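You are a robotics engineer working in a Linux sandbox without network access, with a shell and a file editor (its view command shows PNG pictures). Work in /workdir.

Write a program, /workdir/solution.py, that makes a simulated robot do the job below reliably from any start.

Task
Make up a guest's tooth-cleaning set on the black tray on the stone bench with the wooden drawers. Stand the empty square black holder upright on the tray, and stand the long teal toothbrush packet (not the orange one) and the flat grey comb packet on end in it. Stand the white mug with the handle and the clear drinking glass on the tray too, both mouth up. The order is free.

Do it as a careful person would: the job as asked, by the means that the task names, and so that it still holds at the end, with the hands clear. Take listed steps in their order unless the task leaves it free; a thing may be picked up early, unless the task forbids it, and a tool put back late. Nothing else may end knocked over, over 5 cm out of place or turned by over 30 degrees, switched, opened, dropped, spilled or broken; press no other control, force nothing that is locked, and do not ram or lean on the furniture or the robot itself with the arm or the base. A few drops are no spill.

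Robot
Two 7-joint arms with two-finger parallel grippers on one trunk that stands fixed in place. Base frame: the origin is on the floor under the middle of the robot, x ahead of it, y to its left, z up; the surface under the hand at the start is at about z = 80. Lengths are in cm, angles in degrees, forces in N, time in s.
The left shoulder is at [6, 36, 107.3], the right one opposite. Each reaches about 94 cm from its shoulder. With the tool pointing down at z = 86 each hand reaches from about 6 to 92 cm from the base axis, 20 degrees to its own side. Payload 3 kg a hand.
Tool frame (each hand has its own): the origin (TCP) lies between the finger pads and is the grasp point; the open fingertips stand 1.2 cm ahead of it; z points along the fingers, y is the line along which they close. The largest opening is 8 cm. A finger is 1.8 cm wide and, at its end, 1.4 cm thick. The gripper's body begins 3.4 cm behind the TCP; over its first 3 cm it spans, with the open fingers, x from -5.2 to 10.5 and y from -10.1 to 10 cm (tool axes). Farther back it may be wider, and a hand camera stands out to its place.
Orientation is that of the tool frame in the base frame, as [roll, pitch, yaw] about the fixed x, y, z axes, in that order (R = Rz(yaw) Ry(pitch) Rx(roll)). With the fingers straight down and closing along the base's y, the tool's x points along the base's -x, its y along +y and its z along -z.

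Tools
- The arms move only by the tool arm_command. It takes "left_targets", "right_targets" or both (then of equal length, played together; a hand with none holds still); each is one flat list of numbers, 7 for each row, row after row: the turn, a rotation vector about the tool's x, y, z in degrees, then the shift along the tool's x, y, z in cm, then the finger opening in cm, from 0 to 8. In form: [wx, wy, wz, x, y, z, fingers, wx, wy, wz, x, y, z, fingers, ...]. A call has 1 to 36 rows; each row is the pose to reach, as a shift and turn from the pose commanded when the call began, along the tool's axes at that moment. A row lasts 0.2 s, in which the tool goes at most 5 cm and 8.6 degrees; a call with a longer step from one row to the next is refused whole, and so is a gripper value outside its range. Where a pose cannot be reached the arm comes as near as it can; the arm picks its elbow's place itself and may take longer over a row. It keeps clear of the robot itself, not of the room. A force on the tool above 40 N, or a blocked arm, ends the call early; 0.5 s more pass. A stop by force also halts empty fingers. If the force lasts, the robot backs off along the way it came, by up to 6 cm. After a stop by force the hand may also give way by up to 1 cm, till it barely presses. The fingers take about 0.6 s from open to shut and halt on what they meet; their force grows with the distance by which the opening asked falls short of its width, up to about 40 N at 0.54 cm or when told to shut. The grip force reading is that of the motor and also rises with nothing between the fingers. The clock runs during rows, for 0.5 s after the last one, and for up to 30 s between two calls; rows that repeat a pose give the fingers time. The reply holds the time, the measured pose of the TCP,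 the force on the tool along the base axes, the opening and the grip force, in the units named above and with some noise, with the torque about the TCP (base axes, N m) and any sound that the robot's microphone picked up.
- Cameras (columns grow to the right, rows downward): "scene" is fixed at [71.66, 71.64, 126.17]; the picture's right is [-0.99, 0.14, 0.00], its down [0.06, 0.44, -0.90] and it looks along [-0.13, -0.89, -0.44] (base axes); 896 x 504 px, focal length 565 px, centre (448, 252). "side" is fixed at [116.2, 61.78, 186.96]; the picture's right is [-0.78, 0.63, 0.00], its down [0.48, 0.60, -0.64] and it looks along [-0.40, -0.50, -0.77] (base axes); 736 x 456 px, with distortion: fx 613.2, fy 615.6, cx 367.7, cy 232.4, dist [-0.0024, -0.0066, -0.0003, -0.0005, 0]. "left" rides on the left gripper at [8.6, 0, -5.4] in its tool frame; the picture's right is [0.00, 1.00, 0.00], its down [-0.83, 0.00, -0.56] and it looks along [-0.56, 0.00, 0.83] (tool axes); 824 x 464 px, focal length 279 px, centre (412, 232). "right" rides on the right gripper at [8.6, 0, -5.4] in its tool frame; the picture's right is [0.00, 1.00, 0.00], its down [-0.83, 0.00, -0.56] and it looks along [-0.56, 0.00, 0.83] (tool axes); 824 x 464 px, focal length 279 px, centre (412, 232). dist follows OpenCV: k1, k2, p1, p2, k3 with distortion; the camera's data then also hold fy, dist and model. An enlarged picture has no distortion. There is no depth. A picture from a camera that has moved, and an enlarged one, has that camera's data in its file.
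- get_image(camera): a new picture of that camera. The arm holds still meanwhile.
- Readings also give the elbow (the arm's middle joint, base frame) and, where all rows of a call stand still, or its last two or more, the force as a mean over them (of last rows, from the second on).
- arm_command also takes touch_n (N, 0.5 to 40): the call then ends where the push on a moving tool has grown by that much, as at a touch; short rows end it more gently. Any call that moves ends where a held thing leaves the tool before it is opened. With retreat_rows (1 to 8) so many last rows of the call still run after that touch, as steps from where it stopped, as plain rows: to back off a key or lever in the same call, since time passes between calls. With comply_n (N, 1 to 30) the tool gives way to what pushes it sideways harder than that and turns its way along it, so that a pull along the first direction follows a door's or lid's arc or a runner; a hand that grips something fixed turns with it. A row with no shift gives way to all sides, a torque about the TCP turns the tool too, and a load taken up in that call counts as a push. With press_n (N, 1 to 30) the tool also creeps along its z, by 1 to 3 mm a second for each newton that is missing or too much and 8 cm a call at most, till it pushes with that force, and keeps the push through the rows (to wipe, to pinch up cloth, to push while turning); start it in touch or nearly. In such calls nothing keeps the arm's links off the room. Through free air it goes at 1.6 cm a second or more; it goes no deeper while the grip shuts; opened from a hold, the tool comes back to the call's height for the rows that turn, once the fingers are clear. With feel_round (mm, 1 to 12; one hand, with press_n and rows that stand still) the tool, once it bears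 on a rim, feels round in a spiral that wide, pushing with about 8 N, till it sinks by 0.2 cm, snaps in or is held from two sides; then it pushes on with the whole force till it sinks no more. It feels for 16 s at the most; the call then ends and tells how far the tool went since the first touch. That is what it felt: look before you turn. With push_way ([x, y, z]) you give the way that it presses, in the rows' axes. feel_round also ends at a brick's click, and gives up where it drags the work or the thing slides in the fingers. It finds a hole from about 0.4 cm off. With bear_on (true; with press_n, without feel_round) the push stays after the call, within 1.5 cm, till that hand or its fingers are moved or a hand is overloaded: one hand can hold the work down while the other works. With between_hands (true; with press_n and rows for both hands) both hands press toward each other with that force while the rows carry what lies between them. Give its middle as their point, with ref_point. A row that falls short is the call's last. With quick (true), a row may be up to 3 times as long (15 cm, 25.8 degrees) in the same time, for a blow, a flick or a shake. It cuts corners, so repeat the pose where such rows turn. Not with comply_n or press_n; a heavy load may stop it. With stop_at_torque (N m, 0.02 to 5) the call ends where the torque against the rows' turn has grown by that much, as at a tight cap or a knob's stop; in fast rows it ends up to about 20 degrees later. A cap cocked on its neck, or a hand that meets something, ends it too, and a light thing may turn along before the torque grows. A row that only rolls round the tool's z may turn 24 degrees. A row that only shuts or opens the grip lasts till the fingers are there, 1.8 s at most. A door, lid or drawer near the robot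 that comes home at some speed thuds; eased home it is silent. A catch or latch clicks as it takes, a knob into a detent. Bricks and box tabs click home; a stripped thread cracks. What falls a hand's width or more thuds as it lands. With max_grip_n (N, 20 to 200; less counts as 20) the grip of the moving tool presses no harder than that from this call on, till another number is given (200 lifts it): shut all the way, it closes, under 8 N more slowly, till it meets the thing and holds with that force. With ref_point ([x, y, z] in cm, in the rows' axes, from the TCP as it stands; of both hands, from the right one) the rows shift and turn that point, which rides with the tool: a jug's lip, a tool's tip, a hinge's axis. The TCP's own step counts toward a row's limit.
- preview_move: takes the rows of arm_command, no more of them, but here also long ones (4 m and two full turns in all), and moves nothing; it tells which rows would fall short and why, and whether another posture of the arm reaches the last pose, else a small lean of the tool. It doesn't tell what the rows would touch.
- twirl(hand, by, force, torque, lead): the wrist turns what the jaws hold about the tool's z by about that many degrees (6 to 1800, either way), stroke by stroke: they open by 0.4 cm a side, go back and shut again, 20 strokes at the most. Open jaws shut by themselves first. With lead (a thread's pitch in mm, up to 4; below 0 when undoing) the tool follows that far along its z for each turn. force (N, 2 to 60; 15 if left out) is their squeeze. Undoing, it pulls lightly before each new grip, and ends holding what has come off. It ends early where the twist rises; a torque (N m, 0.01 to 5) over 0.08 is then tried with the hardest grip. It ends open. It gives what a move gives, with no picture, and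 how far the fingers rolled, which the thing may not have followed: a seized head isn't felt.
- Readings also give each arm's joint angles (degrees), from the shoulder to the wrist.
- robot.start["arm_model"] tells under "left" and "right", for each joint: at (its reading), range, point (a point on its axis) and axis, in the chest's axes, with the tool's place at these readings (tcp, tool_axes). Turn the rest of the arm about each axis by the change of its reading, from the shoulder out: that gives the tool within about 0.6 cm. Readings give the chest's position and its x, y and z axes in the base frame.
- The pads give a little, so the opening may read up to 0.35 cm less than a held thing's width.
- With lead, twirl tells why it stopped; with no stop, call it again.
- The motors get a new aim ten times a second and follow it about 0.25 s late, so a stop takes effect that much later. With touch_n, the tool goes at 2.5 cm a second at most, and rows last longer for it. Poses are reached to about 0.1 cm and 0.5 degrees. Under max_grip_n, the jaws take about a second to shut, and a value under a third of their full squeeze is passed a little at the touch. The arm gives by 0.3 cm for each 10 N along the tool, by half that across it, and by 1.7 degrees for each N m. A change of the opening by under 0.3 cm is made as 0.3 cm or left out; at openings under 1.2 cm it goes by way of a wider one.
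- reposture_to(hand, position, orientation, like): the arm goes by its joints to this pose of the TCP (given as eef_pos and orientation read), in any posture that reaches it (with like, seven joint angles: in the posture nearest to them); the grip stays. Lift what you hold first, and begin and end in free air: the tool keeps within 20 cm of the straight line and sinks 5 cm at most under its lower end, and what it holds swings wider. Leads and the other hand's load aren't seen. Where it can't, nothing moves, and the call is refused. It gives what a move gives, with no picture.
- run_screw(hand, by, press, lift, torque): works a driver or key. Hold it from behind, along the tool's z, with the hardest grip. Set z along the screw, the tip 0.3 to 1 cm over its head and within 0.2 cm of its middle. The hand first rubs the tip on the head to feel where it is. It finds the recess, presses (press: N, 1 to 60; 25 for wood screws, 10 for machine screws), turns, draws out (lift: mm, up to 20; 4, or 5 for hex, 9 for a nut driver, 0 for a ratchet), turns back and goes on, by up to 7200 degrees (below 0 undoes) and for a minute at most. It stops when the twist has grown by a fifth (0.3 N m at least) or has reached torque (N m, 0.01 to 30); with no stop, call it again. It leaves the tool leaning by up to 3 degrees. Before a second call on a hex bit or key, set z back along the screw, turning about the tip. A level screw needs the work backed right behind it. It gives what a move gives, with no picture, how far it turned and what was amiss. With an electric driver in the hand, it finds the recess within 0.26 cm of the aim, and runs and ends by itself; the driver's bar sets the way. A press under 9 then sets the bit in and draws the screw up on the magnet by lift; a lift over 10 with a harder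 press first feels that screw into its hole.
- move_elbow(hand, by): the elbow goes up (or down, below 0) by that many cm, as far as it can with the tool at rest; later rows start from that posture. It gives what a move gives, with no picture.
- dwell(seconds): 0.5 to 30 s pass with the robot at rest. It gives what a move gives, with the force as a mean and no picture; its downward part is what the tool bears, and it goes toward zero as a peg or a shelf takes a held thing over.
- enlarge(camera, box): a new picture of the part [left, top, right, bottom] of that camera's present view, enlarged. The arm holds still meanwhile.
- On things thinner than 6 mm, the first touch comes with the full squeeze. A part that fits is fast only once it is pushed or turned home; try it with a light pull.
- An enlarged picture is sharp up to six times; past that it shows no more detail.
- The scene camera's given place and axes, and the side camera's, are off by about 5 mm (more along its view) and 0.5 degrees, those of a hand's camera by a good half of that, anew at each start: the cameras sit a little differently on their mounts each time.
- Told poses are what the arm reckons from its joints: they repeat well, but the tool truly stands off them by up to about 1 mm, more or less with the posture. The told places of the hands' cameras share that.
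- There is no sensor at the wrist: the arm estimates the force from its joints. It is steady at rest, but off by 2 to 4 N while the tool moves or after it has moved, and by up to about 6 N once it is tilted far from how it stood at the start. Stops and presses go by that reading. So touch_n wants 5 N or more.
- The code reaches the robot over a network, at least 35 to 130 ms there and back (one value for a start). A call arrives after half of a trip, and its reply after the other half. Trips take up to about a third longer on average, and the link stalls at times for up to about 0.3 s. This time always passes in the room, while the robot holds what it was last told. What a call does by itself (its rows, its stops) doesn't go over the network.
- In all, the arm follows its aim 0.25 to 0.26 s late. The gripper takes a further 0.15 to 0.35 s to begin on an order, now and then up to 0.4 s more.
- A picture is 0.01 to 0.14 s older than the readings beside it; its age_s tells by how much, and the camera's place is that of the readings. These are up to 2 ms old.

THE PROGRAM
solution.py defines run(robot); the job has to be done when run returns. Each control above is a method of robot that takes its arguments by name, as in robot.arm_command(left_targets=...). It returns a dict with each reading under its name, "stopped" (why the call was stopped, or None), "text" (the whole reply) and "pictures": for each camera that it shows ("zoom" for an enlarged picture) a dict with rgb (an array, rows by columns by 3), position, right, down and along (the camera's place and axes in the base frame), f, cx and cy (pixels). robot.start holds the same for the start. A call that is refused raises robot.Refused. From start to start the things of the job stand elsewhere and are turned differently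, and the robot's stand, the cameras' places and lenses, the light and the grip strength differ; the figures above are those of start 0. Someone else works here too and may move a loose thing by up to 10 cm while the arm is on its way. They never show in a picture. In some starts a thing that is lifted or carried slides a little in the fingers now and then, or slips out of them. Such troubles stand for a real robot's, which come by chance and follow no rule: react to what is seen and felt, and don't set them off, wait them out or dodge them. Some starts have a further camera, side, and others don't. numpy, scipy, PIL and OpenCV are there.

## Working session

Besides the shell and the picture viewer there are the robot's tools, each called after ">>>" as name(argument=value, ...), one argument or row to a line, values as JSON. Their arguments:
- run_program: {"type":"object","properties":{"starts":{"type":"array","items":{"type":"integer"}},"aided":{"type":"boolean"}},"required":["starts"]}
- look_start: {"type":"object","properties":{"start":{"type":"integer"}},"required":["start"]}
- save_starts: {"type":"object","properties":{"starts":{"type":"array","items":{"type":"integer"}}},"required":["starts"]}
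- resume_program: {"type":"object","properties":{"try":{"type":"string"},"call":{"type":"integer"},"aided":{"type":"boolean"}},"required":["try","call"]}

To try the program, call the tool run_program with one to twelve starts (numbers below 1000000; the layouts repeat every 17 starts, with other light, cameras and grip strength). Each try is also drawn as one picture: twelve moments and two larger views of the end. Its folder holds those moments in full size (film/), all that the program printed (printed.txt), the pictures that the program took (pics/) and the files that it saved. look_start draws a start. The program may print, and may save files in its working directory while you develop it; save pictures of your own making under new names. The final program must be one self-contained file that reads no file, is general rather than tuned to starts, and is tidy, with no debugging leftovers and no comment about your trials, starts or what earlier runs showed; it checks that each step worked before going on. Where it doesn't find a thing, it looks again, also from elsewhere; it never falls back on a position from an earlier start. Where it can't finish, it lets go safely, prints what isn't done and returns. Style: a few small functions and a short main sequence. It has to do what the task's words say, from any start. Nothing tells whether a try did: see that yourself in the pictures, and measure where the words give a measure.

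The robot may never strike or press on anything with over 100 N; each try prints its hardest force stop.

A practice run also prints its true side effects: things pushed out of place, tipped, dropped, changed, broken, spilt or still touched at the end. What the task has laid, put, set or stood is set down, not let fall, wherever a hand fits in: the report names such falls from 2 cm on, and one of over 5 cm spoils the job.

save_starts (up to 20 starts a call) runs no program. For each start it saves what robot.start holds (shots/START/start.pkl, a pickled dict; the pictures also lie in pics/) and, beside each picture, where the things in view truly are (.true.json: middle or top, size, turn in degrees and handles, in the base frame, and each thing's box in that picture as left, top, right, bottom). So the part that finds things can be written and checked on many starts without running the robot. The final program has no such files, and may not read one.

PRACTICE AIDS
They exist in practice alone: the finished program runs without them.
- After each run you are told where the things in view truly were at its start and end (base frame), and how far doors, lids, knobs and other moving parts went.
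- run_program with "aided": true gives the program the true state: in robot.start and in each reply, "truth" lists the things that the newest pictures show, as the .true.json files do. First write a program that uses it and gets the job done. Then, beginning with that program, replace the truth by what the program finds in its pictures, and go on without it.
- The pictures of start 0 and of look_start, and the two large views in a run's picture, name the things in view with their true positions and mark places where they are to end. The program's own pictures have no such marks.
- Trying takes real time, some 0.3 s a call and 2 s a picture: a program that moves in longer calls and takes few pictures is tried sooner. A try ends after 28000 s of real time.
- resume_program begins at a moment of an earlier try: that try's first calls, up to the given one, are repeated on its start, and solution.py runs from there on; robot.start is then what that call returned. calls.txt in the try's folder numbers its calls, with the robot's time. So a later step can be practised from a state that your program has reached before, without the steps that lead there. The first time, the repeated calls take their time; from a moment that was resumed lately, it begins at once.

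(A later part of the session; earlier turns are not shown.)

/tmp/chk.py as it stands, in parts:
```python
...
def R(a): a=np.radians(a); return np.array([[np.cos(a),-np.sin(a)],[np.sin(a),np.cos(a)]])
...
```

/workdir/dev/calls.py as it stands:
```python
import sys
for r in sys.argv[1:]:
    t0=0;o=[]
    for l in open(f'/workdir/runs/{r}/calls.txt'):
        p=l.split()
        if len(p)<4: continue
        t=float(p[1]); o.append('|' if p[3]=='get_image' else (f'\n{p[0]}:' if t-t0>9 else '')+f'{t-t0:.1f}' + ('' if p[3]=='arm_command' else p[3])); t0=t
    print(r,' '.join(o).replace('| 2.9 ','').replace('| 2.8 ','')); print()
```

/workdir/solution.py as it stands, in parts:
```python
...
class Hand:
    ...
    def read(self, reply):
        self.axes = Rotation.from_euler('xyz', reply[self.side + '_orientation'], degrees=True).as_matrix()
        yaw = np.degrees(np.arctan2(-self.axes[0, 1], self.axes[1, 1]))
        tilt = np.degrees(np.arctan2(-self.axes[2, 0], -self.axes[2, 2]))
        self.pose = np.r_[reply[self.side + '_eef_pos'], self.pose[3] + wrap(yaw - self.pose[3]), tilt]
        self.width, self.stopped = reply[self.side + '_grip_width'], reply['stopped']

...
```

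```bash
cd /workdir/runs; cat > /tmp/mm.py <<'EOF'
import cv2,sys,numpy as np,glob
L=[]
for a in sys.argv[1:]:
    r,i=a.split(':'); fs=sorted(f for f in glob.glob(f'/workdir/runs/035_start{r}/pics/*.png') if '/000_' not in f)
    im=cv2.resize(cv2.imread(fs[int(i)]),(620,349),interpolation=cv2.INTER_AREA); cv2.putText(im,a,(5,20),0,.6,(0,255,255),2); L.append(im)
while len(L)%3: L.append(L[0]*0)
cv2.imwrite('/tmp/v.png',np.vstack([np.hstack(L[i:i+3]) for i in range(0,len(L),3)]))
EOF
python3 /tmp/mm.py 4010:5 4010:6 4010:8 4010:30 4010:31 4010:32 4010:35 4010:37 4010:38
```

```text
(no output)
```

View /tmp/v.png

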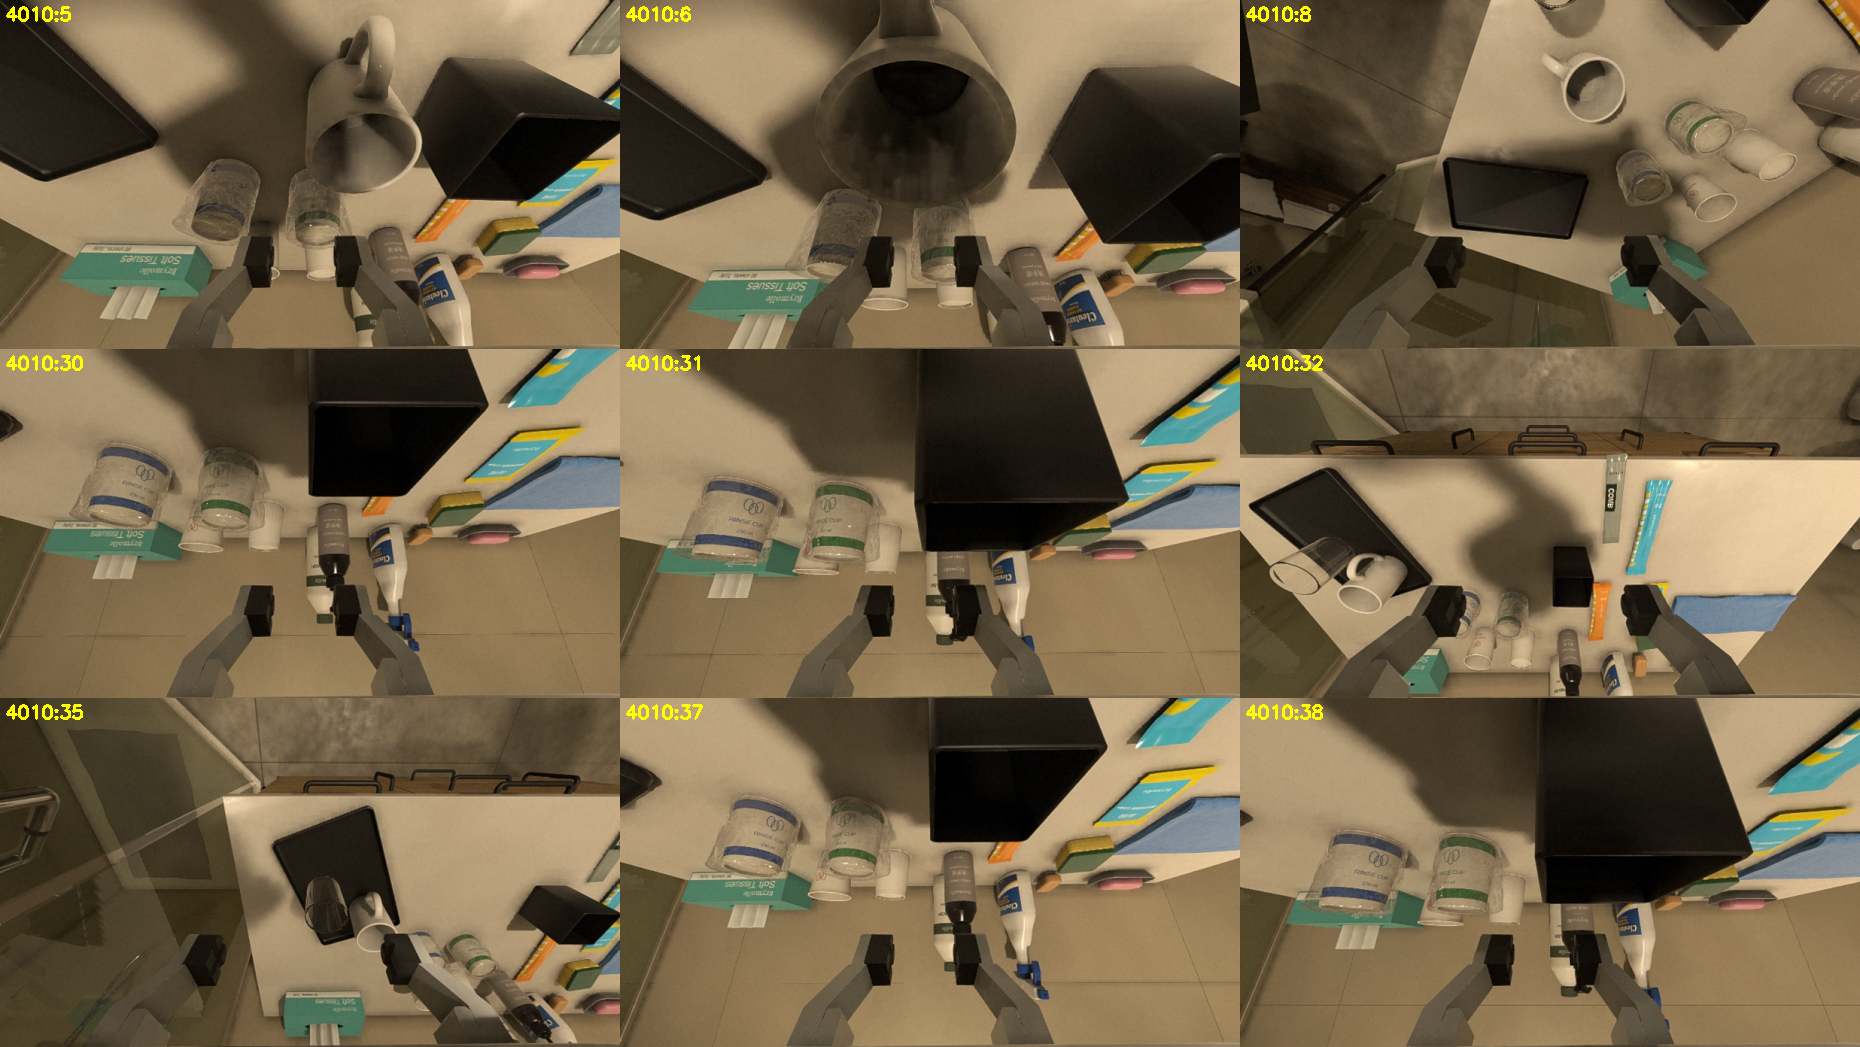

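>>> run_program(
  starts=[4012,4013,4014,4015,4016,4017,4018,4019,4020,4021,4022,4023],
)

```text
start 4012: the program ran to its end; ended at 374 s after 168 calls; force stops 0; side effects: none; picture: runs/036_start4012/film.png
truly, at the start (base frame, cm): amenity holder middle [81.0, 8.0, 84.8], turned 180.0 degrees; amenity tray top [76.3, -47.1, 80.3], turned -41.0 degrees; toothbrush packet middle [73.0, 24.0, 80.7], turned -90.0 degrees; spare amenity holder top [81.0, 8.0, 80.4], turned 180.0 degrees; comb packet middle [70.0, 16.0, 80.3], turned -90.0 degrees; tooth mug middle [80.4, -12.5, 84.7], turned 15.0 degrees; tumbler middle [62.8, -2.3, 84.6], turned 54.0 degrees; amenity tray middle [76.3, -47.1, 80.9], turned -41.0 degrees; blue-banded cup's bag middle [94.0, -18.1, 84.8]; blue-banded cup middle [94.0, -18.0, 84.2], turned 30.0 degrees; comb drawer middle [78.6, -39.2, 66.5], slid to 0.0 (shut 0.0, open 38.0); green-banded cup middle [95.0, -6.0, 84.2], turned 100.0 degrees; green-banded cup's bag middle [95.0, -6.0, 84.8]
truly, at the end (base frame, cm): amenity holder middle [79.3, -39.1, 85.2], turned 140.0 degrees; amenity tray top [76.3, -47.1, 80.3], turned -41.0 degrees; toothbrush packet middle [81.7, -41.4, 92.2], turned -131.0 degrees; spare amenity holder top [79.3, -39.1, 80.8], turned 140.0 degrees; comb packet middle [76.5, -36.9, 90.3], turned 50.0 degrees; tooth mug middle [68.9, -50.1, 85.1], turned 51.0 degrees; tumbler middle [78.9, -49.4, 85.0], turned 54.0 degrees; amenity tray middle [76.3, -47.1, 80.9], turned -41.0 degrees
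truly, parts that move: comb drawer slides from 0 (shut) to 380 (open) mm: 0 at the start, 0 to 0 on the way, 0 at the end; spare soap pump slides from 0 (shut) to 13 (open) mm: -0 at the start, -0 to -0 on the way, -0 at the end; cup drawer slides from 0 (shut) to 380 (open) mm: 0 at the start, 0 to 0 on the way, 0 at the end; dental kit drawer slides from 0 (shut) to 380 (open) mm: 0 at the start, 0 to 0 on the way, 0 at the end; tissue drawer slides from 0 (shut) to 380 (open) mm: 0 at the start, 0 to 0 on the way, 0 at the end
The set is made up.

start 4013: the program ran to its end; ended at 371 s after 166 calls; force stops 0; side effects: none; picture: runs/036_start4013/film.png
truly, at the start (base frame, cm): amenity holder middle [76.0, 13.0, 84.8], turned 180.0 degrees; amenity tray top [74.3, -38.3, 80.3], turned -68.0 degrees; toothbrush packet middle [68.0, 29.0, 80.7], turned -90.0 degrees; spare amenity holder top [76.0, 13.0, 80.4], turned 180.0 degrees; comb packet middle [65.0, 21.0, 80.3], turned -90.0 degrees; tooth mug middle [71.6, -9.6, 84.7], turned 4.0 degrees; tumbler middle [61.2, 7.0, 84.6], turned -151.0 degrees; amenity tray middle [74.3, -38.3, 80.9], turned -68.0 degrees; blue-banded cup's bag middle [89.0, -13.1, 84.8]; blue-banded cup middle [89.0, -13.0, 84.2], turned 30.0 degrees; shower cap packet middle [88.0, 35.5, 80.5]; comb drawer middle [73.6, -34.2, 66.5], slid to 0.0 (shut 0.0, open 38.0); cup drawer middle [73.6, 8.0, 66.5], slid to 0.0 (shut 0.0, open 38.0); toothbrush packet middle [94.0, 22.0, 80.7], turned -88.0 degrees; green-banded cup's bag middle [90.0, -1.0, 84.8]; green-banded cup middle [90.0, -1.0, 84.2], turned 100.0 degrees
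truly, at the end (base frame, cm): amenity holder middle [65.7, -38.6, 85.2], turned -151.0 degrees; amenity tray top [74.3, -38.3, 80.3], turned -68.0 degrees; toothbrush packet middle [66.5, -41.4, 92.2], turned 29.0 degrees; spare amenity holder top [65.7, -38.6, 80.8], turned -151.0 degrees; comb packet middle [64.0, -36.0, 90.3], turned 29.0 degrees; tooth mug middle [81.9, -33.2, 85.1], turned -40.0 degrees; tumbler middle [75.2, -42.1, 85.0], turned -151.0 degrees; amenity tray middle [74.3, -38.3, 80.9], turned -68.0 degrees
truly, parts that move: comb drawer slides from 0 (shut) to 380 (open) mm: 0 at the start, 0 to 0 on the way, 0 at the end; cup drawer slides from 0 (shut) to 380 (open) mm: 0 at the start, 0 to 0 on the way, 0 at the end; spare soap pump slides from 0 (shut) to 13 (open) mm: -0 at the start, -0 to -0 on the way, -0 at the end; dental kit drawer slides from 0 (shut) to 380 (open) mm: 0 at the start, 0 to 0 on the way, 0 at the end; tissue drawer slides from 0 (shut) to 380 (open) mm: 0 at the start, 0 to 0 on the way, 0 at the end
The set is made up.

start 4014: the program ran to its end; ended at 318 s after 144 calls; force stops 0; side effects: none; picture: runs/036_start4014/film.png
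truly, at the start (base frame, cm): amenity holder middle [76.0, 3.0, 84.8], turned -180.0 degrees; amenity tray top [64.7, -28.7, 80.3], turned 84.0 degrees; toothbrush packet middle [68.0, 19.0, 80.7], turned -90.0 degrees; spare amenity holder top [76.0, 3.0, 80.4], turned -180.0 degrees; comb packet middle [65.0, 13.5, 80.3], turned 90.0 degrees; tooth mug middle [74.2, -9.0, 84.7], turned 180.0 degrees; tumbler middle [61.6, 0.4, 84.6], turned 72.0 degrees; amenity tray middle [64.7, -28.7, 80.9], turned 84.0 degrees
truly, at the end (base frame, cm): amenity holder middle [57.2, -24.8, 85.2], turned -170.0 degrees; amenity tray top [64.7, -28.7, 80.3], turned 84.0 degrees; toothbrush packet middle [57.5, -27.7, 92.2], turned 10.0 degrees; spare amenity holder top [57.2, -24.8, 80.8], turned -170.0 degrees; comb packet middle [56.6, -21.7, 90.3], turned -171.0 degrees; tooth mug middle [71.8, -26.4, 85.1], turned -176.0 degrees; tumbler middle [64.4, -32.7, 85.0], turned 75.0 degrees; amenity tray middle [64.7, -28.7, 80.9], turned 84.0 degrees
truly, parts that move: cup drawer slides from 0 (shut) to 380 (open) mm: 0 at the start, 0 to 0 on the way, 0 at the end; spare soap pump slides from 0 (shut) to 13 (open) mm: -0 at the start, -0 to -0 on the way, -0 at the end; comb drawer slides from 0 (shut) to 380 (open) mm: 0 at the start, 0 to 0 on the way, 0 at the end; dental kit drawer slides from 0 (shut) to 380 (open) mm: 0 at the start, 0 to 0 on the way, 0 at the end; tissue drawer slides from 0 (shut) to 380 (open) mm: 0 at the start, 0 to 0 on the way, 0 at the end
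The set is made up.

start 4015: the program ran to its end; ended at 372 s after 166 calls; force stops 0; side effects: none; picture: runs/036_start4015/film.png
truly, at the start (base frame, cm): amenity holder middle [76.0, 13.0, 84.8], turned 180.0 degrees; amenity tray top [72.2, -33.5, 80.3], turned 109.0 degrees; toothbrush packet middle [68.0, 29.0, 80.7], turned -90.0 degrees; spare amenity holder top [76.0, 13.0, 80.4], turned 180.0 degrees; comb packet middle [65.0, 21.0, 80.3], turned -90.0 degrees; tooth mug middle [72.4, -4.1, 84.7], turned -50.0 degrees; tumbler middle [57.9, -0.5, 84.6], turned -2.0 degrees; amenity tray middle [72.2, -33.5, 80.9], turned 109.0 degrees; shower cap packet middle [88.0, 35.5, 80.5]; blue-banded cup's bag middle [89.0, -13.1, 84.8]; blue-banded cup middle [89.0, -13.0, 84.2], turned 30.0 degrees; toothbrush packet middle [94.0, 22.0, 80.7], turned -88.0 degrees; comb drawer middle [73.6, -34.2, 66.5], slid to 0.0 (shut 0.0, open 38.0)
truly, at the end (base frame, cm): amenity holder middle [63.6, -33.2, 85.2], turned -150.0 degrees; amenity tray top [72.2, -33.5, 80.3], turned 109.0 degrees; toothbrush packet middle [64.9, -35.7, 92.2], turned 30.0 degrees; spare amenity holder top [63.6, -33.2, 80.8], turned -150.0 degrees; comb packet middle [62.0, -30.5, 90.3], turned 30.0 degrees; tooth mug middle [80.3, -29.0, 85.1], turned -49.0 degrees; tumbler middle [73.4, -36.5, 85.0], turned -3.0 degrees; amenity tray middle [72.2, -33.5, 80.9], turned 109.0 degrees
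truly, parts that move: comb drawer slides from 0 (shut) to 380 (open) mm: 0 at the start, 0 to 0 on the way, 0 at the end; cup drawer slides from 0 (shut) to 380 (open) mm: 0 at the start, 0 to 0 on the way, 0 at the end; spare soap pump slides from 0 (shut) to 13 (open) mm: -0 at the start, -0 to -0 on the way, -0 at the end; dental kit drawer slides from 0 (shut) to 380 (open) mm: 0 at the start, 0 to 0 on the way, 0 at the end; tissue drawer slides from 0 (shut) to 380 (open) mm: 0 at the start, 0 to 0 on the way, 0 at the end
The set is made up.

start 4016: the program ran to its end; ended at 368 s after 165 calls; force stops 0; side effects: none; picture: runs/036_start4016/film.png
truly, at the start (base frame, cm): amenity holder middle [76.0, 13.0, 84.8], turned -180.0 degrees; amenity tray top [67.6, -31.9, 80.3], turned -81.0 degrees; toothbrush packet middle [68.0, 29.0, 80.7], turned -90.0 degrees; spare amenity holder top [76.0, 13.0, 80.4], turned -180.0 degrees; comb packet middle [65.0, 21.0, 80.3], turned -90.0 degrees; tooth mug middle [60.5, -5.5, 84.7], turned -118.0 degrees; tumbler middle [57.7, 8.5, 84.6], turned -38.0 degrees; amenity tray middle [67.6, -31.9, 80.9], turned -81.0 degrees; shower cap packet middle [88.0, 35.5, 80.5]; toothbrush packet middle [94.0, 22.0, 80.7], turned -88.0 degrees; green-banded cup's bag middle [90.0, -0.9, 84.8]; green-banded cup middle [90.0, -1.0, 84.2], turned 100.0 degrees; cup drawer middle [73.6, 8.0, 66.5], slid to 0.0 (shut 0.0, open 38.0); spare soap pump middle [103.5, 14.1, 98.4], slid to -0.0 (shut 0.0, open 1.3); pump collar middle [104.0, 14.0, 88.5], turned -85.0 degrees; hand wash bottle middle [104.0, 14.0, 87.5], turned -85.0 degrees
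truly, at the end (base frame, cm): amenity holder middle [59.3, -30.4, 85.2], turned -160.0 degrees; amenity tray top [67.6, -31.9, 80.3], turned -81.0 degrees; toothbrush packet middle [60.1, -33.2, 92.2], turned 20.0 degrees; spare amenity holder top [59.3, -30.4, 80.8], turned -160.0 degrees; comb packet middle [58.1, -27.5, 90.3], turned 20.0 degrees; tooth mug middle [75.2, -28.6, 85.1], turned -92.0 degrees; tumbler middle [68.1, -35.1, 85.0], turned -38.0 degrees; amenity tray middle [67.6, -31.9, 80.9], turned -81.0 degrees
truly, parts that move: cup drawer slides from 0 (shut) to 380 (open) mm: 0 at the start, 0 to 0 on the way, 0 at the end; spare soap pump slides from 0 (shut) to 13 (open) mm: -0 at the start, -0 to -0 on the way, -0 at the end; comb drawer slides from 0 (shut) to 380 (open) mm: 0 at the start, 0 to 0 on the way, 0 at the end; dental kit drawer slides from 0 (shut) to 380 (open) mm: 0 at the start, 0 to 0 on the way, 0 at the end; tissue drawer slides from 0 (shut) to 380 (open) mm: 0 at the start, 0 to 0 on the way, 0 at the end
The set is made up.

start 4017: the program ran to its end; ended at 359 s after 158 calls; force stops 0; side effects: none; picture: runs/036_start4017/film.png
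truly, at the start (base frame, cm): amenity holder middle [76.0, 3.0, 84.8], turned 180.0 degrees; amenity tray top [69.4, -55.9, 80.3], turned -73.0 degrees; toothbrush packet middle [68.0, 19.0, 80.7], turned -90.0 degrees; comb packet middle [65.0, 11.0, 80.3], turned -90.0 degrees; tooth mug middle [58.9, -19.1, 84.7], turned 168.0 degrees; tumbler middle [57.1, 2.1, 84.6], turned 111.0 degrees; shower cap packet middle [88.0, 25.5, 80.5]; cup drawer middle [73.6, -2.0, 66.5], slid to 0.0 (shut 0.0, open 38.0); amenity tray middle [69.4, -55.9, 80.9], turned -73.0 degrees
truly, at the end (base frame, cm): amenity holder middle [60.5, -55.0, 85.2], turned -150.0 degrees; amenity tray top [69.4, -55.9, 80.3], turned -73.0 degrees; toothbrush packet middle [61.4, -57.8, 92.2], turned 30.0 degrees; spare amenity holder top [60.5, -55.0, 80.8], turned -150.0 degrees; comb packet middle [58.6, -52.5, 90.3], turned 31.0 degrees; tooth mug middle [74.5, -49.5, 85.1], turned 169.0 degrees; tumbler middle [70.2, -59.2, 85.0], turned 109.0 degrees; amenity tray middle [69.4, -55.9, 80.9], turned -73.0 degrees
truly, parts that move: cup drawer slides from 0 (shut) to 380 (open) mm: 0 at the start, 0 to 0 on the way, 0 at the end; comb drawer slides from 0 (shut) to 380 (open) mm: 0 at the start, 0 to 0 on the way, 0 at the end; spare soap pump slides from 0 (shut) to 13 (open) mm: -0 at the start, -0 to -0 on the way, -0 at the end; dental kit drawer slides from 0 (shut) to 380 (open) mm: 0 at the start, 0 to 0 on the way, 0 at the end; tissue drawer slides from 0 (shut) to 380 (open) mm: 0 at the start, 0 to 0 on the way, 0 at the end
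The set is made up.

start 4018: the program ran to its end; ended at 410 s after 187 calls; force stops 0; side effects: none; picture: runs/036_start4018/film.png
truly, at the start (base frame, cm): amenity holder middle [76.0, 8.0, 84.8], turned 180.0 degrees; amenity tray top [71.2, -47.7, 80.3], turned -41.0 degrees; toothbrush packet middle [68.0, 24.0, 80.7], turned -90.0 degrees; spare amenity holder top [76.0, 8.0, 80.4], turned 180.0 degrees; comb packet middle [65.0, 16.0, 80.3], turned -90.0 degrees; tooth mug middle [74.2, -4.0, 84.7], turned 180.0 degrees; tumbler middle [61.2, 7.5, 84.6], turned 123.0 degrees; amenity tray middle [71.2, -47.7, 80.9], turned -41.0 degrees; blue-banded cup's bag middle [89.0, -18.1, 84.8]; blue-banded cup middle [89.0, -18.0, 84.2], turned 30.0 degrees; shower cap packet middle [88.0, 30.5, 80.5]; cup drawer middle [73.6, 3.0, 66.5], slid to 0.0 (shut 0.0, open 38.0); comb drawer middle [73.6, -39.2, 66.5], slid to 0.0 (shut 0.0, open 38.0); green-banded cup's bag middle [90.0, -6.0, 84.8]; green-banded cup middle [90.0, -6.0, 84.2], turned 100.0 degrees; toothbrush packet middle [94.0, 17.0, 80.7], turned -88.0 degrees
truly, at the end (base frame, cm): amenity holder middle [74.4, -39.7, 85.2], turned -150.0 degrees; amenity tray top [71.2, -47.7, 80.3], turned -41.0 degrees; toothbrush packet middle [75.6, -42.3, 92.2], turned 30.0 degrees; spare amenity holder top [74.4, -39.7, 80.8], turned -150.0 degrees; comb packet middle [72.7, -37.0, 90.3], turned 30.0 degrees; tooth mug middle [63.0, -50.2, 85.1], turned 81.0 degrees; tumbler middle [73.8, -50.6, 85.0], turned 124.0 degrees; amenity tray middle [71.2, -47.7, 80.9], turned -41.0 degrees
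truly, parts that move: cup drawer slides from 0 (shut) to 380 (open) mm: 0 at the start, 0 to 0 on the way, 0 at the end; comb drawer slides from 0 (shut) to 380 (open) mm: 0 at the start, 0 to 0 on the way, 0 at the end; spare soap pump slides from 0 (shut) to 13 (open) mm: -0 at the start, -0 to -0 on the way, -0 at the end; dental kit drawer slides from 0 (shut) to 380 (open) mm: 0 at the start, 0 to 0 on the way, 0 at the end; tissue drawer slides from 0 (shut) to 380 (open) mm: 0 at the start, 0 to 0 on the way, 0 at the end
The set is made up.

start 4019: the program ran to its end; ended at 402 s after 183 calls; force stops 0; side effects: none; picture: runs/036_start4019/film.png
truly, at the start (base frame, cm): amenity holder middle [76.0, 13.0, 84.8], turned 180.0 degrees; amenity tray top [65.2, -23.1, 80.3], turned 158.0 degrees; toothbrush packet middle [68.0, 29.0, 80.7], turned -90.0 degrees; spare amenity holder top [76.0, 13.0, 80.4], turned 180.0 degrees; comb packet middle [65.0, 21.0, 80.3], turned -90.0 degrees; tooth mug middle [74.2, 1.0, 84.7], turned 180.0 degrees; tumbler middle [58.2, 5.2, 84.6], turned 73.0 degrees; amenity tray middle [65.2, -23.1, 80.9], turned 158.0 degrees; blue-banded cup's bag middle [89.0, -13.1, 84.8]; blue-banded cup middle [89.0, -13.0, 84.2], turned 30.0 degrees; comb drawer middle [73.6, -34.2, 66.5], slid to 0.0 (shut 0.0, open 38.0); green-banded cup middle [90.0, -1.0, 84.2], turned 100.0 degrees; green-banded cup's bag middle [90.0, -1.0, 84.8]
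truly, at the end (base frame, cm): amenity holder middle [65.8, -14.8, 85.2], turned -140.0 degrees; amenity tray top [65.2, -23.1, 80.3], turned 158.0 degrees; toothbrush packet middle [67.3, -17.2, 92.2], turned 40.0 degrees; spare amenity holder top [65.8, -14.8, 80.8], turned -140.0 degrees; comb packet middle [63.7, -12.5, 90.3], turned 40.0 degrees; tooth mug middle [58.2, -28.0, 85.1], turned 105.0 degrees; tumbler middle [68.5, -24.9, 85.0], turned 70.0 degrees; amenity tray middle [65.2, -23.1, 80.9], turned 158.0 degrees
truly, parts that move: comb drawer slides from 0 (shut) to 380 (open) mm: 0 at the start, 0 to 0 on the way, 0 at the end; cup drawer slides from 0 (shut) to 380 (open) mm: 0 at the start, 0 to 0 on the way, 0 at the end; spare soap pump slides from 0 (shut) to 13 (open) mm: -0 at the start, -0 to -0 on the way, -0 at the end; dental kit drawer slides from 0 (shut) to 380 (open) mm: 0 at the start, 0 to 0 on the way, 0 at the end; tissue drawer slides from 0 (shut) to 380 (open) mm: 0 at the start, 0 to 0 on the way, 0 at the end
The set is made up.

start 4020: the program ran to its end; ended at 314 s after 143 calls; force stops 0; side effects: none; picture: runs/036_start4020/film.png
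truly, at the start (base frame, cm): amenity holder middle [76.0, 8.0, 84.8], turned 180.0 degrees; amenity tray top [65.2, -30.9, 80.3], turned -22.0 degrees; toothbrush packet middle [68.0, 24.0, 80.7], turned -90.0 degrees; spare amenity holder top [76.0, 8.0, 80.4], turned 180.0 degrees; comb packet middle [65.0, 16.0, 80.3], turned -90.0 degrees; tooth mug middle [74.2, -4.0, 84.7], turned 180.0 degrees; tumbler middle [62.2, 3.7, 84.6], turned 13.0 degrees; amenity tray middle [65.2, -30.9, 80.9], turned -22.0 degrees; comb drawer middle [73.6, -39.2, 66.5], slid to 0.0 (shut 0.0, open 38.0); blue-banded cup's bag middle [89.0, -18.1, 84.8]; blue-banded cup middle [89.0, -18.0, 84.2], turned 30.0 degrees; shower cap packet middle [88.0, 30.5, 80.5]; toothbrush packet middle [94.0, 17.0, 80.7], turned -88.0 degrees; green-banded cup's bag middle [90.0, -6.0, 84.8]; green-banded cup middle [90.0, -6.0, 84.2], turned 100.0 degrees
truly, at the end (base frame, cm): amenity holder middle [65.6, -22.3, 85.2], turned 170.0 degrees; amenity tray top [65.2, -30.9, 80.3], turned -22.0 degrees; toothbrush packet middle [64.8, -25.0, 92.2], turned -10.0 degrees; spare amenity holder top [65.6, -22.3, 80.8], turned 170.0 degrees; comb packet middle [66.2, -19.2, 90.3], turned -11.0 degrees; tooth mug middle [58.4, -35.7, 85.1], turned 102.0 degrees; tumbler middle [68.6, -32.8, 85.0], turned 14.0 degrees; amenity tray middle [65.2, -30.9, 80.9], turned -22.0 degrees
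truly, parts that move: comb drawer slides from 0 (shut) to 380 (open) mm: 0 at the start, 0 to 0 on the way, 0 at the end; cup drawer slides from 0 (shut) to 380 (open) mm: 0 at the start, 0 to 0 on the way, 0 at the end; spare soap pump slides from 0 (shut) to 13 (open) mm: -0 at the start, -0 to -0 on the way, -0 at the end; dental kit drawer slides from 0 (shut) to 380 (open) mm: 0 at the start, 0 to 0 on the way, 0 at the end; tissue drawer slides from 0 (shut) to 380 (open) mm: 0 at the start, 0 to 0 on the way, 0 at the end
The set is made up.

start 4021: the program ran to its end; ended at 369 s after 166 calls; force stops 0; side effects: none; picture: runs/036_start4021/film.png
truly, at the start (base frame, cm): amenity holder middle [74.2, 10.0, 84.8], turned -1.0 degrees; amenity tray top [66.4, -30.1, 80.3], turned 153.0 degrees; toothbrush packet middle [68.0, 29.0, 80.7], turned -90.0 degrees; spare amenity holder top [74.2, 10.0, 80.4], turned -1.0 degrees; comb packet middle [65.0, 21.0, 80.3], turned -90.0 degrees; tooth mug middle [73.4, -4.7, 84.7], turned -9.0 degrees; tumbler middle [63.4, 6.2, 84.6], turned 7.0 degrees; amenity tray middle [66.4, -30.1, 80.9], turned 153.0 degrees; shower cap packet middle [88.0, 35.5, 80.5]; toothbrush packet middle [94.0, 22.0, 80.7], turned -88.0 degrees; green-banded cup's bag middle [90.0, -1.0, 84.8]; green-banded cup middle [90.0, -1.0, 84.2], turned 100.0 degrees; cup drawer middle [73.6, 8.0, 66.5], slid to 0.0 (shut 0.0, open 38.0); spare soap pump middle [103.5, 14.1, 98.4], slid to -0.0 (shut 0.0, open 1.3); pump collar middle [104.0, 14.0, 88.5], turned -85.0 degrees; blue-banded cup's bag middle [89.0, -13.1, 84.8]
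truly, at the end (base frame, cm): amenity holder middle [67.1, -21.8, 85.2], turned -150.0 degrees; amenity tray top [66.4, -30.1, 80.3], turned 153.0 degrees; toothbrush packet middle [68.2, -24.5, 92.2], turned 30.0 degrees; spare amenity holder top [67.1, -21.8, 80.8], turned -150.0 degrees; comb packet middle [65.4, -19.2, 90.3], turned 30.0 degrees; tooth mug middle [60.8, -36.8, 85.1], turned -18.0 degrees; tumbler middle [69.4, -31.5, 85.0], turned 5.0 degrees; amenity tray middle [66.4, -30.1, 80.9], turned 153.0 degrees
truly, parts that move: cup drawer slides from 0 (shut) to 380 (open) mm: 0 at the start, 0 to 0 on the way, 0 at the end; spare soap pump slides from 0 (shut) to 13 (open) mm: -0 at the start, -0 to -0 on the way, -0 at the end; comb drawer slides from 0 (shut) to 380 (open) mm: 0 at the start, 0 to 0 on the way, 0 at the end; dental kit drawer slides from 0 (shut) to 380 (open) mm: 0 at the start, 0 to 0 on the way, 0 at the end; tissue drawer slides from 0 (shut) to 380 (open) mm: 0 at the start, 0 to 0 on the way, 0 at the end
The set is made up.

start 4022: the program ran to its end; ended at 312 s after 142 calls; force stops 0; side effects: none; picture: runs/036_start4022/film.png
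truly, at the start (base frame, cm): amenity holder middle [70.8, -1.2, 84.8], turned 179.0 degrees; amenity tray top [69.6, -43.9, 80.3], turned 113.0 degrees; toothbrush packet middle [68.0, 24.0, 80.7], turned -90.0 degrees; spare amenity holder top [70.8, -1.2, 80.4], turned 179.0 degrees; comb packet middle [60.0, 12.1, 80.3], turned -47.0 degrees; tooth mug middle [76.0, -20.9, 84.7], turned 23.0 degrees; tumbler middle [58.3, -17.8, 84.6], turned 148.0 degrees; amenity tray middle [69.6, -43.9, 80.9], turned 113.0 degrees
truly, at the end (base frame, cm): amenity holder middle [61.1, -44.7, 85.2], turned -170.0 degrees; amenity tray top [69.6, -43.9, 80.3], turned 113.0 degrees; toothbrush packet middle [61.4, -47.5, 92.2], turned 10.0 degrees; spare amenity holder top [61.1, -44.7, 80.8], turned -170.0 degrees; comb packet middle [60.6, -41.6, 90.3], turned 9.0 degrees; tooth mug middle [77.4, -38.7, 85.1], turned -40.0 degrees; tumbler middle [71.1, -47.6, 85.0], turned 146.0 degrees; amenity tray middle [69.6, -43.9, 80.9], turned 113.0 degrees
truly, parts that move: comb drawer slides from 0 (shut) to 380 (open) mm: 0 at the start, 0 to 0 on the way, 0 at the end; cup drawer slides from 0 (shut) to 380 (open) mm: 0 at the start, 0 to 0 on the way, 0 at the end; spare soap pump slides from 0 (shut) to 13 (open) mm: -0 at the start, -0 to -0 on the way, -0 at the end; dental kit drawer slides from 0 (shut) to 380 (open) mm: 0 at the start, 0 to 0 on the way, 0 at the end; tissue drawer slides from 0 (shut) to 380 (open) mm: 0 at the start, 0 to 0 on the way, 0 at the end
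The set is made up.

start 4023: the program ran to its end; ended at 313 s after 142 calls; force stops 0; side effects: none; picture: runs/036_start4023/film.png
truly, at the start (base frame, cm): amenity holder middle [76.0, 8.0, 84.8], turned -180.0 degrees; amenity tray top [65.3, -48.7, 80.3], turned -109.0 degrees; toothbrush packet middle [68.6, 24.9, 80.7], turned -88.0 degrees; spare amenity holder top [76.0, 8.0, 80.4], turned -180.0 degrees; comb packet middle [65.0, 16.0, 80.3], turned -90.0 degrees; tooth mug middle [71.4, -8.4, 84.7], turned -100.0 degrees; tumbler middle [57.9, 1.6, 84.6], turned 12.0 degrees; amenity tray middle [65.3, -48.7, 80.9], turned -109.0 degrees
truly, at the end (base frame, cm): amenity holder middle [58.5, -43.5, 85.2], turned 172.0 degrees; amenity tray top [65.3, -48.7, 80.3], turned -109.0 degrees; toothbrush packet middle [57.9, -46.2, 92.2], turned -8.0 degrees; spare amenity holder top [58.5, -43.5, 80.8], turned 172.0 degrees; comb packet middle [58.9, -40.3, 90.3], turned -8.0 degrees; tooth mug middle [74.0, -49.5, 85.1], turned -103.0 degrees; tumbler middle [64.0, -51.7, 85.0], turned 11.0 degrees; amenity tray middle [65.3, -48.7, 80.9], turned -109.0 degrees
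truly, parts that move: comb drawer slides from 0 (shut) to 380 (open) mm: 0 at the start, 0 to 0 on the way, 0 at the end; cup drawer slides from 0 (shut) to 380 (open) mm: 0 at the start, 0 to 0 on the way, 0 at the end; spare soap pump slides from 0 (shut) to 13 (open) mm: -0 at the start, -0 to -0 on the way, -0 at the end; dental kit drawer slides from 0 (shut) to 380 (open) mm: 0 at the start, 0 to 0 on the way, 0 at the end; tissue drawer slides from 0 (shut) to 380 (open) mm: 0 at the start, 0 to 0 on the way, 0 at the end
The set is made up.
```

```bash
cd /workdir/dev; python3 - <<'EOF'
import re
s=open('/tmp/chk.py').read()
new='''D = {4012:(76.3,-47.1,-41, 79.3,-39.1,140, 81.7,-41.4,92.2, 76.5,-36.9,90.3, 68.9,-50.1,51, 78.9,-49.4),
4013:(74.3,-38.3,-68, 65.7,-38.6,-151, 66.5,-41.4,92.2, 64,-36,90.3, 81.9,-33.2,-40, 75.2,-42.1),
4014:(64.7,-28.7,84, 57.2,-24.8,-170, 57.5,-27.7,92.2, 56.6,-21.7,90.3, 71.8,-26.4,-176, 64.4,-32.7),
4015:(72.2,-33.5,109, 63.6,-33.2,-150, 64.9,-35.7,92.2, 62,-30.5,90.3, 80.3,-29,-49, 73.4,-36.5),
4016:(67.6,-31.9,-81, 59.3,-30.4,-160, 60.1,-33.2,92.2, 58.1,-27.5,90.3, 75.2,-28.6,-92, 68.1,-35.1),
4017:(69.4,-55.9,-73, 60.5,-55,-150, 61.4,-57.8,92.2, 58.6,-52.5,90.3, 74.5,-49.5,169, 70.2,-59.2),
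4018:(71.2,-47.7,-41, 74.4,-39.7,-150, 75.6,-42.3,92.2, 72.7,-37,90.3, 63,-50.2,81, 73.8,-50.6),
4019:(65.2,-23.1,158, 65.8,-14.8,-140, 67.3,-17.2,92.2, 63.7,-12.5,90.3, 58.2,-28,105, 68.5,-24.9),
4020:(65.2,-30.9,-22, 65.6,-22.3,170, 64.8,-25,92.2, 66.2,-19.2,90.3, 58.4,-35.7,102, 68.6,-32.8),
4021:(66.4,-30.1,153, 67.1,-21.8,-150, 68.2,-24.5,92.2, 65.4,-19.2,90.3, 60.8,-36.8,-18, 69.4,-31.5),
4022:(69.6,-43.9,113, 61.1,-44.7,-170, 61.4,-47.5,92.2, 60.6,-41.6,90.3, 77.4,-38.7,-40, 71.1,-47.6),
4023:(65.3,-48.7,-109, 58.5,-43.5,172, 57.9,-46.2,92.2, 58.9,-40.3,90.3, 74,-49.5,-103, 64,-51.7)}
'''
exec(s[:s.index('D = {')]+new+s[s.index('def R('):])
EOF
for s in 4012 4013 4015 4016 4017 4018 4019 4021; do python3 calls.py 036_start$s | cut -c1-110; done; cmp ../solution.py ../runs/036_start4023/solution.py && cmp ../solution.py ../runs/035_start4000/solution.py && echo same
```

```text
4012 room to tray edge: holder 2.8 mug 1.9 glass 2.6 | packets in holder frame [-3.3  0.2] 92.2 [3.6 0.1] 90.3
4013 room to tray edge: holder 2.3 mug 2.4 glass 2.2 | packets in holder frame [0.7 2.8] 92.2 [ 0.2 -3.1] 90.3
4014 room to tray edge: holder 2.1 mug 2.3 glass 2.0 | packets in holder frame [0.2 2.9] 92.2 [ 0.1 -3.2] 90.3
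4015 room to tray edge: holder 2.1 mug 2.5 glass 2.8 | packets in holder frame [0.1 2.8] 92.2 [ 0.  -3.1] 90.3
4016 room to tray edge: holder 2.2 mug 2.0 glass 2.8 | packets in holder frame [0.2 2.9] 92.2 [ 0.1 -3.1] 90.3
4017 room to tray edge: holder 1.8 mug 2.2 glass 2.7 | packets in holder frame [0.6 2.9] 92.2 [ 0.4 -3.1] 90.3
4018 room to tray edge: holder 1.7 mug 2.1 glass 2.2 | packets in holder frame [0.3 2.9] 92.2 [ 0.1 -3.2] 90.3
4019 room to tray edge: holder 1.6 mug 2.3 glass 2.3 | packets in holder frame [0.4 2.8] 92.2 [ 0.1 -3.1] 90.3
4020 room to tray edge: holder 2.3 mug 2.4 glass 2.2 | packets in holder frame [0.3 2.8] 92.2 [-0.1 -3.2] 90.3
4021 room to tray edge: holder 1.4 mug 2.1 glass 2.7 | packets in holder frame [0.4 2.9] 92.2 [ 0.2 -3.1] 90.3
4022 room to tray edge: holder 1.9 mug 2.5 glass 2.1 | packets in holder frame [0.2 2.8] 92.2 [-0.  -3.1] 90.3
4023 room to tray edge: holder 2.0 mug 2.0 glass 2.8 | packets in holder frame [0.2 2.8] 92.2 [ 0.  -3.2] 90.3
036_start4012 3.6 3.7 | 3.0 | 3.4 | 
12:13.0 | 1.2 | 4.6 1.1 1.6 2.1 | 3.2 | 4.4 1.1 1.1 5.5 | 3.4 | 
36:13.6 | 1.1 | 4.5 1.2 1.5 3.6 | 3.0 | 4.2 1.6 1.1 4.9 | 3.5 | 
60:13.5 | 1.2 | 4.5 1.2 1.5 4.2 | 2.1 | 4.2 1.1 1.2 4.9 | 3.0 | 3.4 | 
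84:12.7 4.7 | 1.1 | 4.5 1.6 1.6 4.4 4.5 1.5 1.2 5.7 3.5 | 3.4 | 
107:10.6 | 1.2 | 4.3 1.7 1.3 4.9 | 3.5 1.0 | 0.8 2.8 3.5 3.4 1.5 1.6 | 5.6 1.0 | 3.5 | 
137:14.1 | 1.3 | 4.3 1.2 1.3 6.0 1.8 | 2.6 0.9 | 0.9 2.7 3.2 3.3 1.1 1.6 | 5.9 1.1 | 3.4 | 
168:12.4

036_start4013 3.9 3.3 | 3.5 | 
12:11.7 | 1.1 | 4.3 1.2 1.5 2.2 | 1.9 | 4.2 1.5 1.2 4.7 | 3.4 | 
36:14.0 | 1.1 | 4.5 1.1 1.6 3.9 | 3.2 | 4.2 1.7 1.2 4.7 | 3.5 | 
60:13.6 | 1.1 | 4.5 1.2 1.5 4.6 | 2.3 | 4.1 1.6 1.1 4.8 | 3.4 | 
84:12.5 4.1 | 1.1 | 4.5 1.6 1.6 4.5 4.1 1.2 1.1 6.0 3.3 | 3.0 | 3.5 | 
107:10.9 | 1.1 | 4.3 1.6 1.4 4.9 | 3.5 1.0 | 0.9 2.7 3.4 3.3 1.0 1.5 | 5.4 | 3.5 | 
136:14.0 | 1.2 | 4.3 1.7 1.3 7.0 0.7 | 2.5 1.0 | 0.9 2.7 3.4 3.6 1.1 1.4 | 5.7 | 3.4 | 
166:13.3

036_start4015 3.1 3.0 | 3.5 | 
12:12.4 | 1.3 | 4.6 1.2 1.6 2.0 | 2.5 | 4.3 1.6 1.2 4.2 | 3.6 | 
36:14.3 | 1.2 | 4.4 1.2 1.6 2.9 | 4.5 1.3 1.2 4.4 | 3.5 | 
60:13.8 | 1.2 | 4.6 1.2 1.6 4.0 | 2.2 | 4.5 1.4 1.2 4.2 | 3.5 | 
84:12.2 4.4 | 1.2 | 4.5 1.7 1.7 4.4 4.2 1.2 1.2 5.8 3.6 | 3.5 | 
107:10.7 | 1.3 | 4.3 1.9 1.4 5.1 | 3.6 1.0 | 0.9 2.7 3.6 3.4 1.2 1.6 | 5.5 | 3.5 | 
136:13.8 | 1.3 | 4.6 1.2 1.4 5.2 0.8 | 3.5 1.0 | 0.9 2.8 3.2 3.4 1.0 1.6 | 5.7 | 3.0 | 3.5 | 
166:12.6

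036_start4016 3.9 2.8 | 3.5 | 
12:12.4 | 1.2 | 4.4 1.2 1.6 1.8 | 2.5 | 4.2 1.3 1.2 3.5 | 3.5 | 
36:13.8 | 1.2 | 4.5 1.4 1.6 3.6 | 4.5 1.1 1.2 4.2 | 3.5 | 
60:12.8 | 1.2 | 4.4 1.4 1.6 4.2 | 2.1 | 4.5 1.2 1.2 4.2 | 3.5 | 
84:12.0 4.4 | 1.2 | 4.5 1.8 1.6 4.2 4.2 1.2 1.2 5.8 3.4 | 3.1 | 3.5 | 
107:11.2 | 1.2 | 4.4 1.7 1.4 5.0 | 3.6 1.0 | 0.9 2.7 3.4 3.8 1.2 1.4 | 5.5 | 3.5 | 
136:13.7 | 1.3 | 4.3 1.5 1.5 5.2 | 3.5 1.0 | 0.9 2.6 3.4 3.5 1.0 1.6 | 5.7 | 3.5 | 
165:11.9

036_start4017 3.9 3.4 | 3.0 | 3.2 | 3.5 | 
12:12.5 | 1.3 | 4.8 1.3 1.6 3.2 | 2.0 | 4.2 1.7 1.2 4.8 | 3.0 | 3.5 | 
36:12.7 | 1.2 | 1.0 1.2 2.2 | 3.0 | 3.0 | 3.5 | 
52:14.0 | 1.2 | 4.3 1.5 1.6 5.0 | 3.1 | 4.5 1.3 1.2 5.4 | 3.0 | 3.1 | 3.6 | 
76:13.0 | 1.2 | 4.6 1.4 1.7 5.6 | 2.3 | 4.2 1.7 1.2 5.5 | 3.5 | 
100:12.6 | 1.2 | 4.4 1.7 1.5 6.1 | 3.6 1.0 | 1.0 2.8 3.4 3.7 1.2 1.6 | 5.7 | 3.0 | 3.5 | 
129:13.5 | 1.3 | 4.6 1.7 1.4 5.8 | 3.6 1.0 | 0.9 2.7 3.4 3.5 1.0 1.4 | 5.8 | 3.6 | 
158:12.8

036_start4018 3.9 3.0 | 3.5 | 
12:11.0 | 1.2 | 1.0 1.2 3.2 | 3.5 | 
28:13.1 | 1.2 | 4.5 1.4 1.6 4.0 | 4.5 1.2 1.2 5.4 | 3.5 | 
52:13.4 | 1.2 | 4.3 1.4 1.6 4.6 | 5.1 3.3 1.4 1.2 1.2 2.4 | 3.5 | 
76:12.8 | 1.1 | 4.6 1.1 1.6 4.6 | 3.2 | 4.3 1.4 1.2 5.5 | 3.5 | 
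100:12.5 | 1.4 | 4.4 1.4 1.6 4.2 | 2.3 | 4.4 1.2 1.2 5.0 | 3.1 | 3.0 | 3.5 | 
124:12.1 | 1.3 | 4.3 1.9 1.4 7.0 0.8 | 3.5 1.0 | 0.9 2.6 3.2 3.2 1.3 1.2 1.6 | 5.5 | 3.5 | 
155:14.2 | 1.2 | 4.5 1.7 1.4 7.0 0.9 | 2.6 1.1 | 0.9 | 0.9 2.7 3.4 3.4 1.2 1.6 | 5.6 | 3.5 | 
187:12.5

036_start4019 3.1 3.1 | 3.4 | 
12:11.3 | 1.2 | 4.6 1.1 1.6 1.5 | 3.6 | 4.2 2.0 1.2 3.5 | 3.5 | 
36:14.0 | 1.2 | 4.3 1.2 1.6 1.5 | 3.2 | 4.6 1.1 1.2 4.3 | 3.5 | 
60:12.7 | 1.3 | 1.0 1.1 5.4 | 3.6 | 3.5 | 
76:13.3 | 1.2 | 4.7 1.3 1.6 2.3 | 2.3 | 4.2 1.2 1.2 5.9 | 3.5 | 
100:12.4 4.5 | 1.1 | 4.6 1.8 1.6 3.4 4.7 1.1 1.2 5.2 3.3 | 3.5 | 
123:11.9 | 1.1 | 4.7 1.6 1.4 6.3 1.4 | 3.5 1.0 | 0.9 2.6 3.2 3.7 1.1 1.4 | 6.0 | 3.5 | 
153:13.8 | 1.3 | 4.3 1.7 1.3 6.0 1.8 | 2.5 1.0 | 0.8 2.6 3.4 3.3 1.0 1.5 | 6.5 | 3.5 | 
183:11.7

036_start4021 4.0 3.0 | 3.0 | 3.5 | 
12:11.0 | 1.2 | 4.5 1.2 1.6 1.3 | 3.7 | 4.3 1.5 1.2 4.3 | 3.4 | 
36:14.0 | 1.3 | 4.3 1.2 1.6 2.1 | 3.3 | 4.3 1.5 1.2 4.4 | 3.5 | 
60:12.7 | 1.1 | 4.4 1.3 1.6 4.2 | 3.5 | 4.2 1.6 1.2 3.5 | 3.5 | 
84:12.2 4.6 | 1.1 | 4.3 2.0 1.6 3.9 4.6 1.1 1.2 5.8 3.5 | 3.4 | 
107:12.2 | 1.1 | 4.5 1.7 1.4 4.9 | 3.5 1.0 | 0.8 2.6 3.4 3.4 1.2 1.6 | 5.5 | 3.5 | 
136:13.9 | 1.4 | 4.7 1.9 1.3 6.4 1.4 | 2.6 0.9 | 0.9 2.5 3.2 3.4 1.4 1.3 | 5.6 | 3.4 | 
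166:11.7

same
```

View /workdir/runs/036_start4018/film.png

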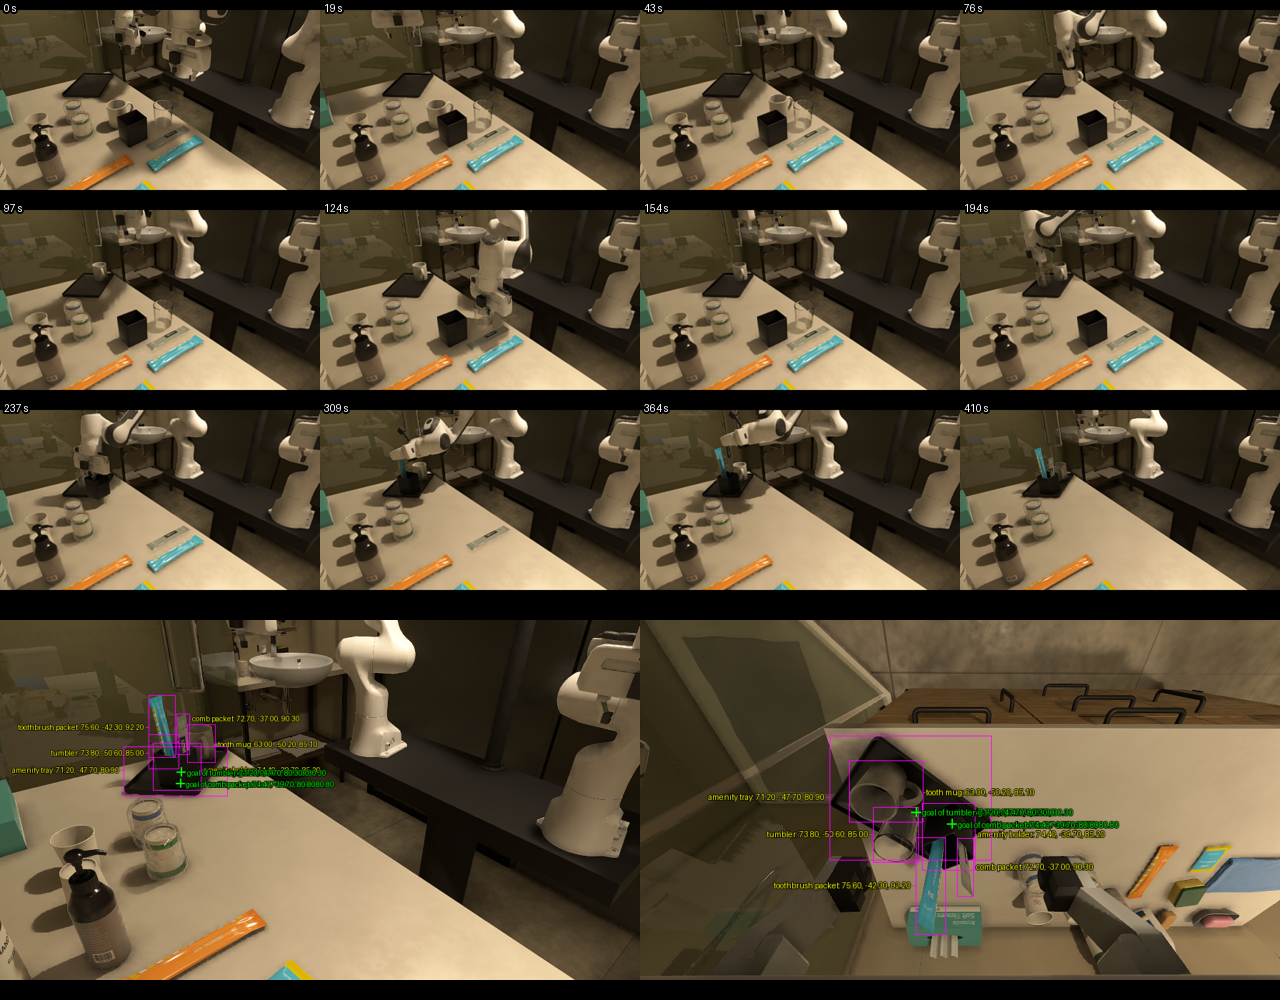

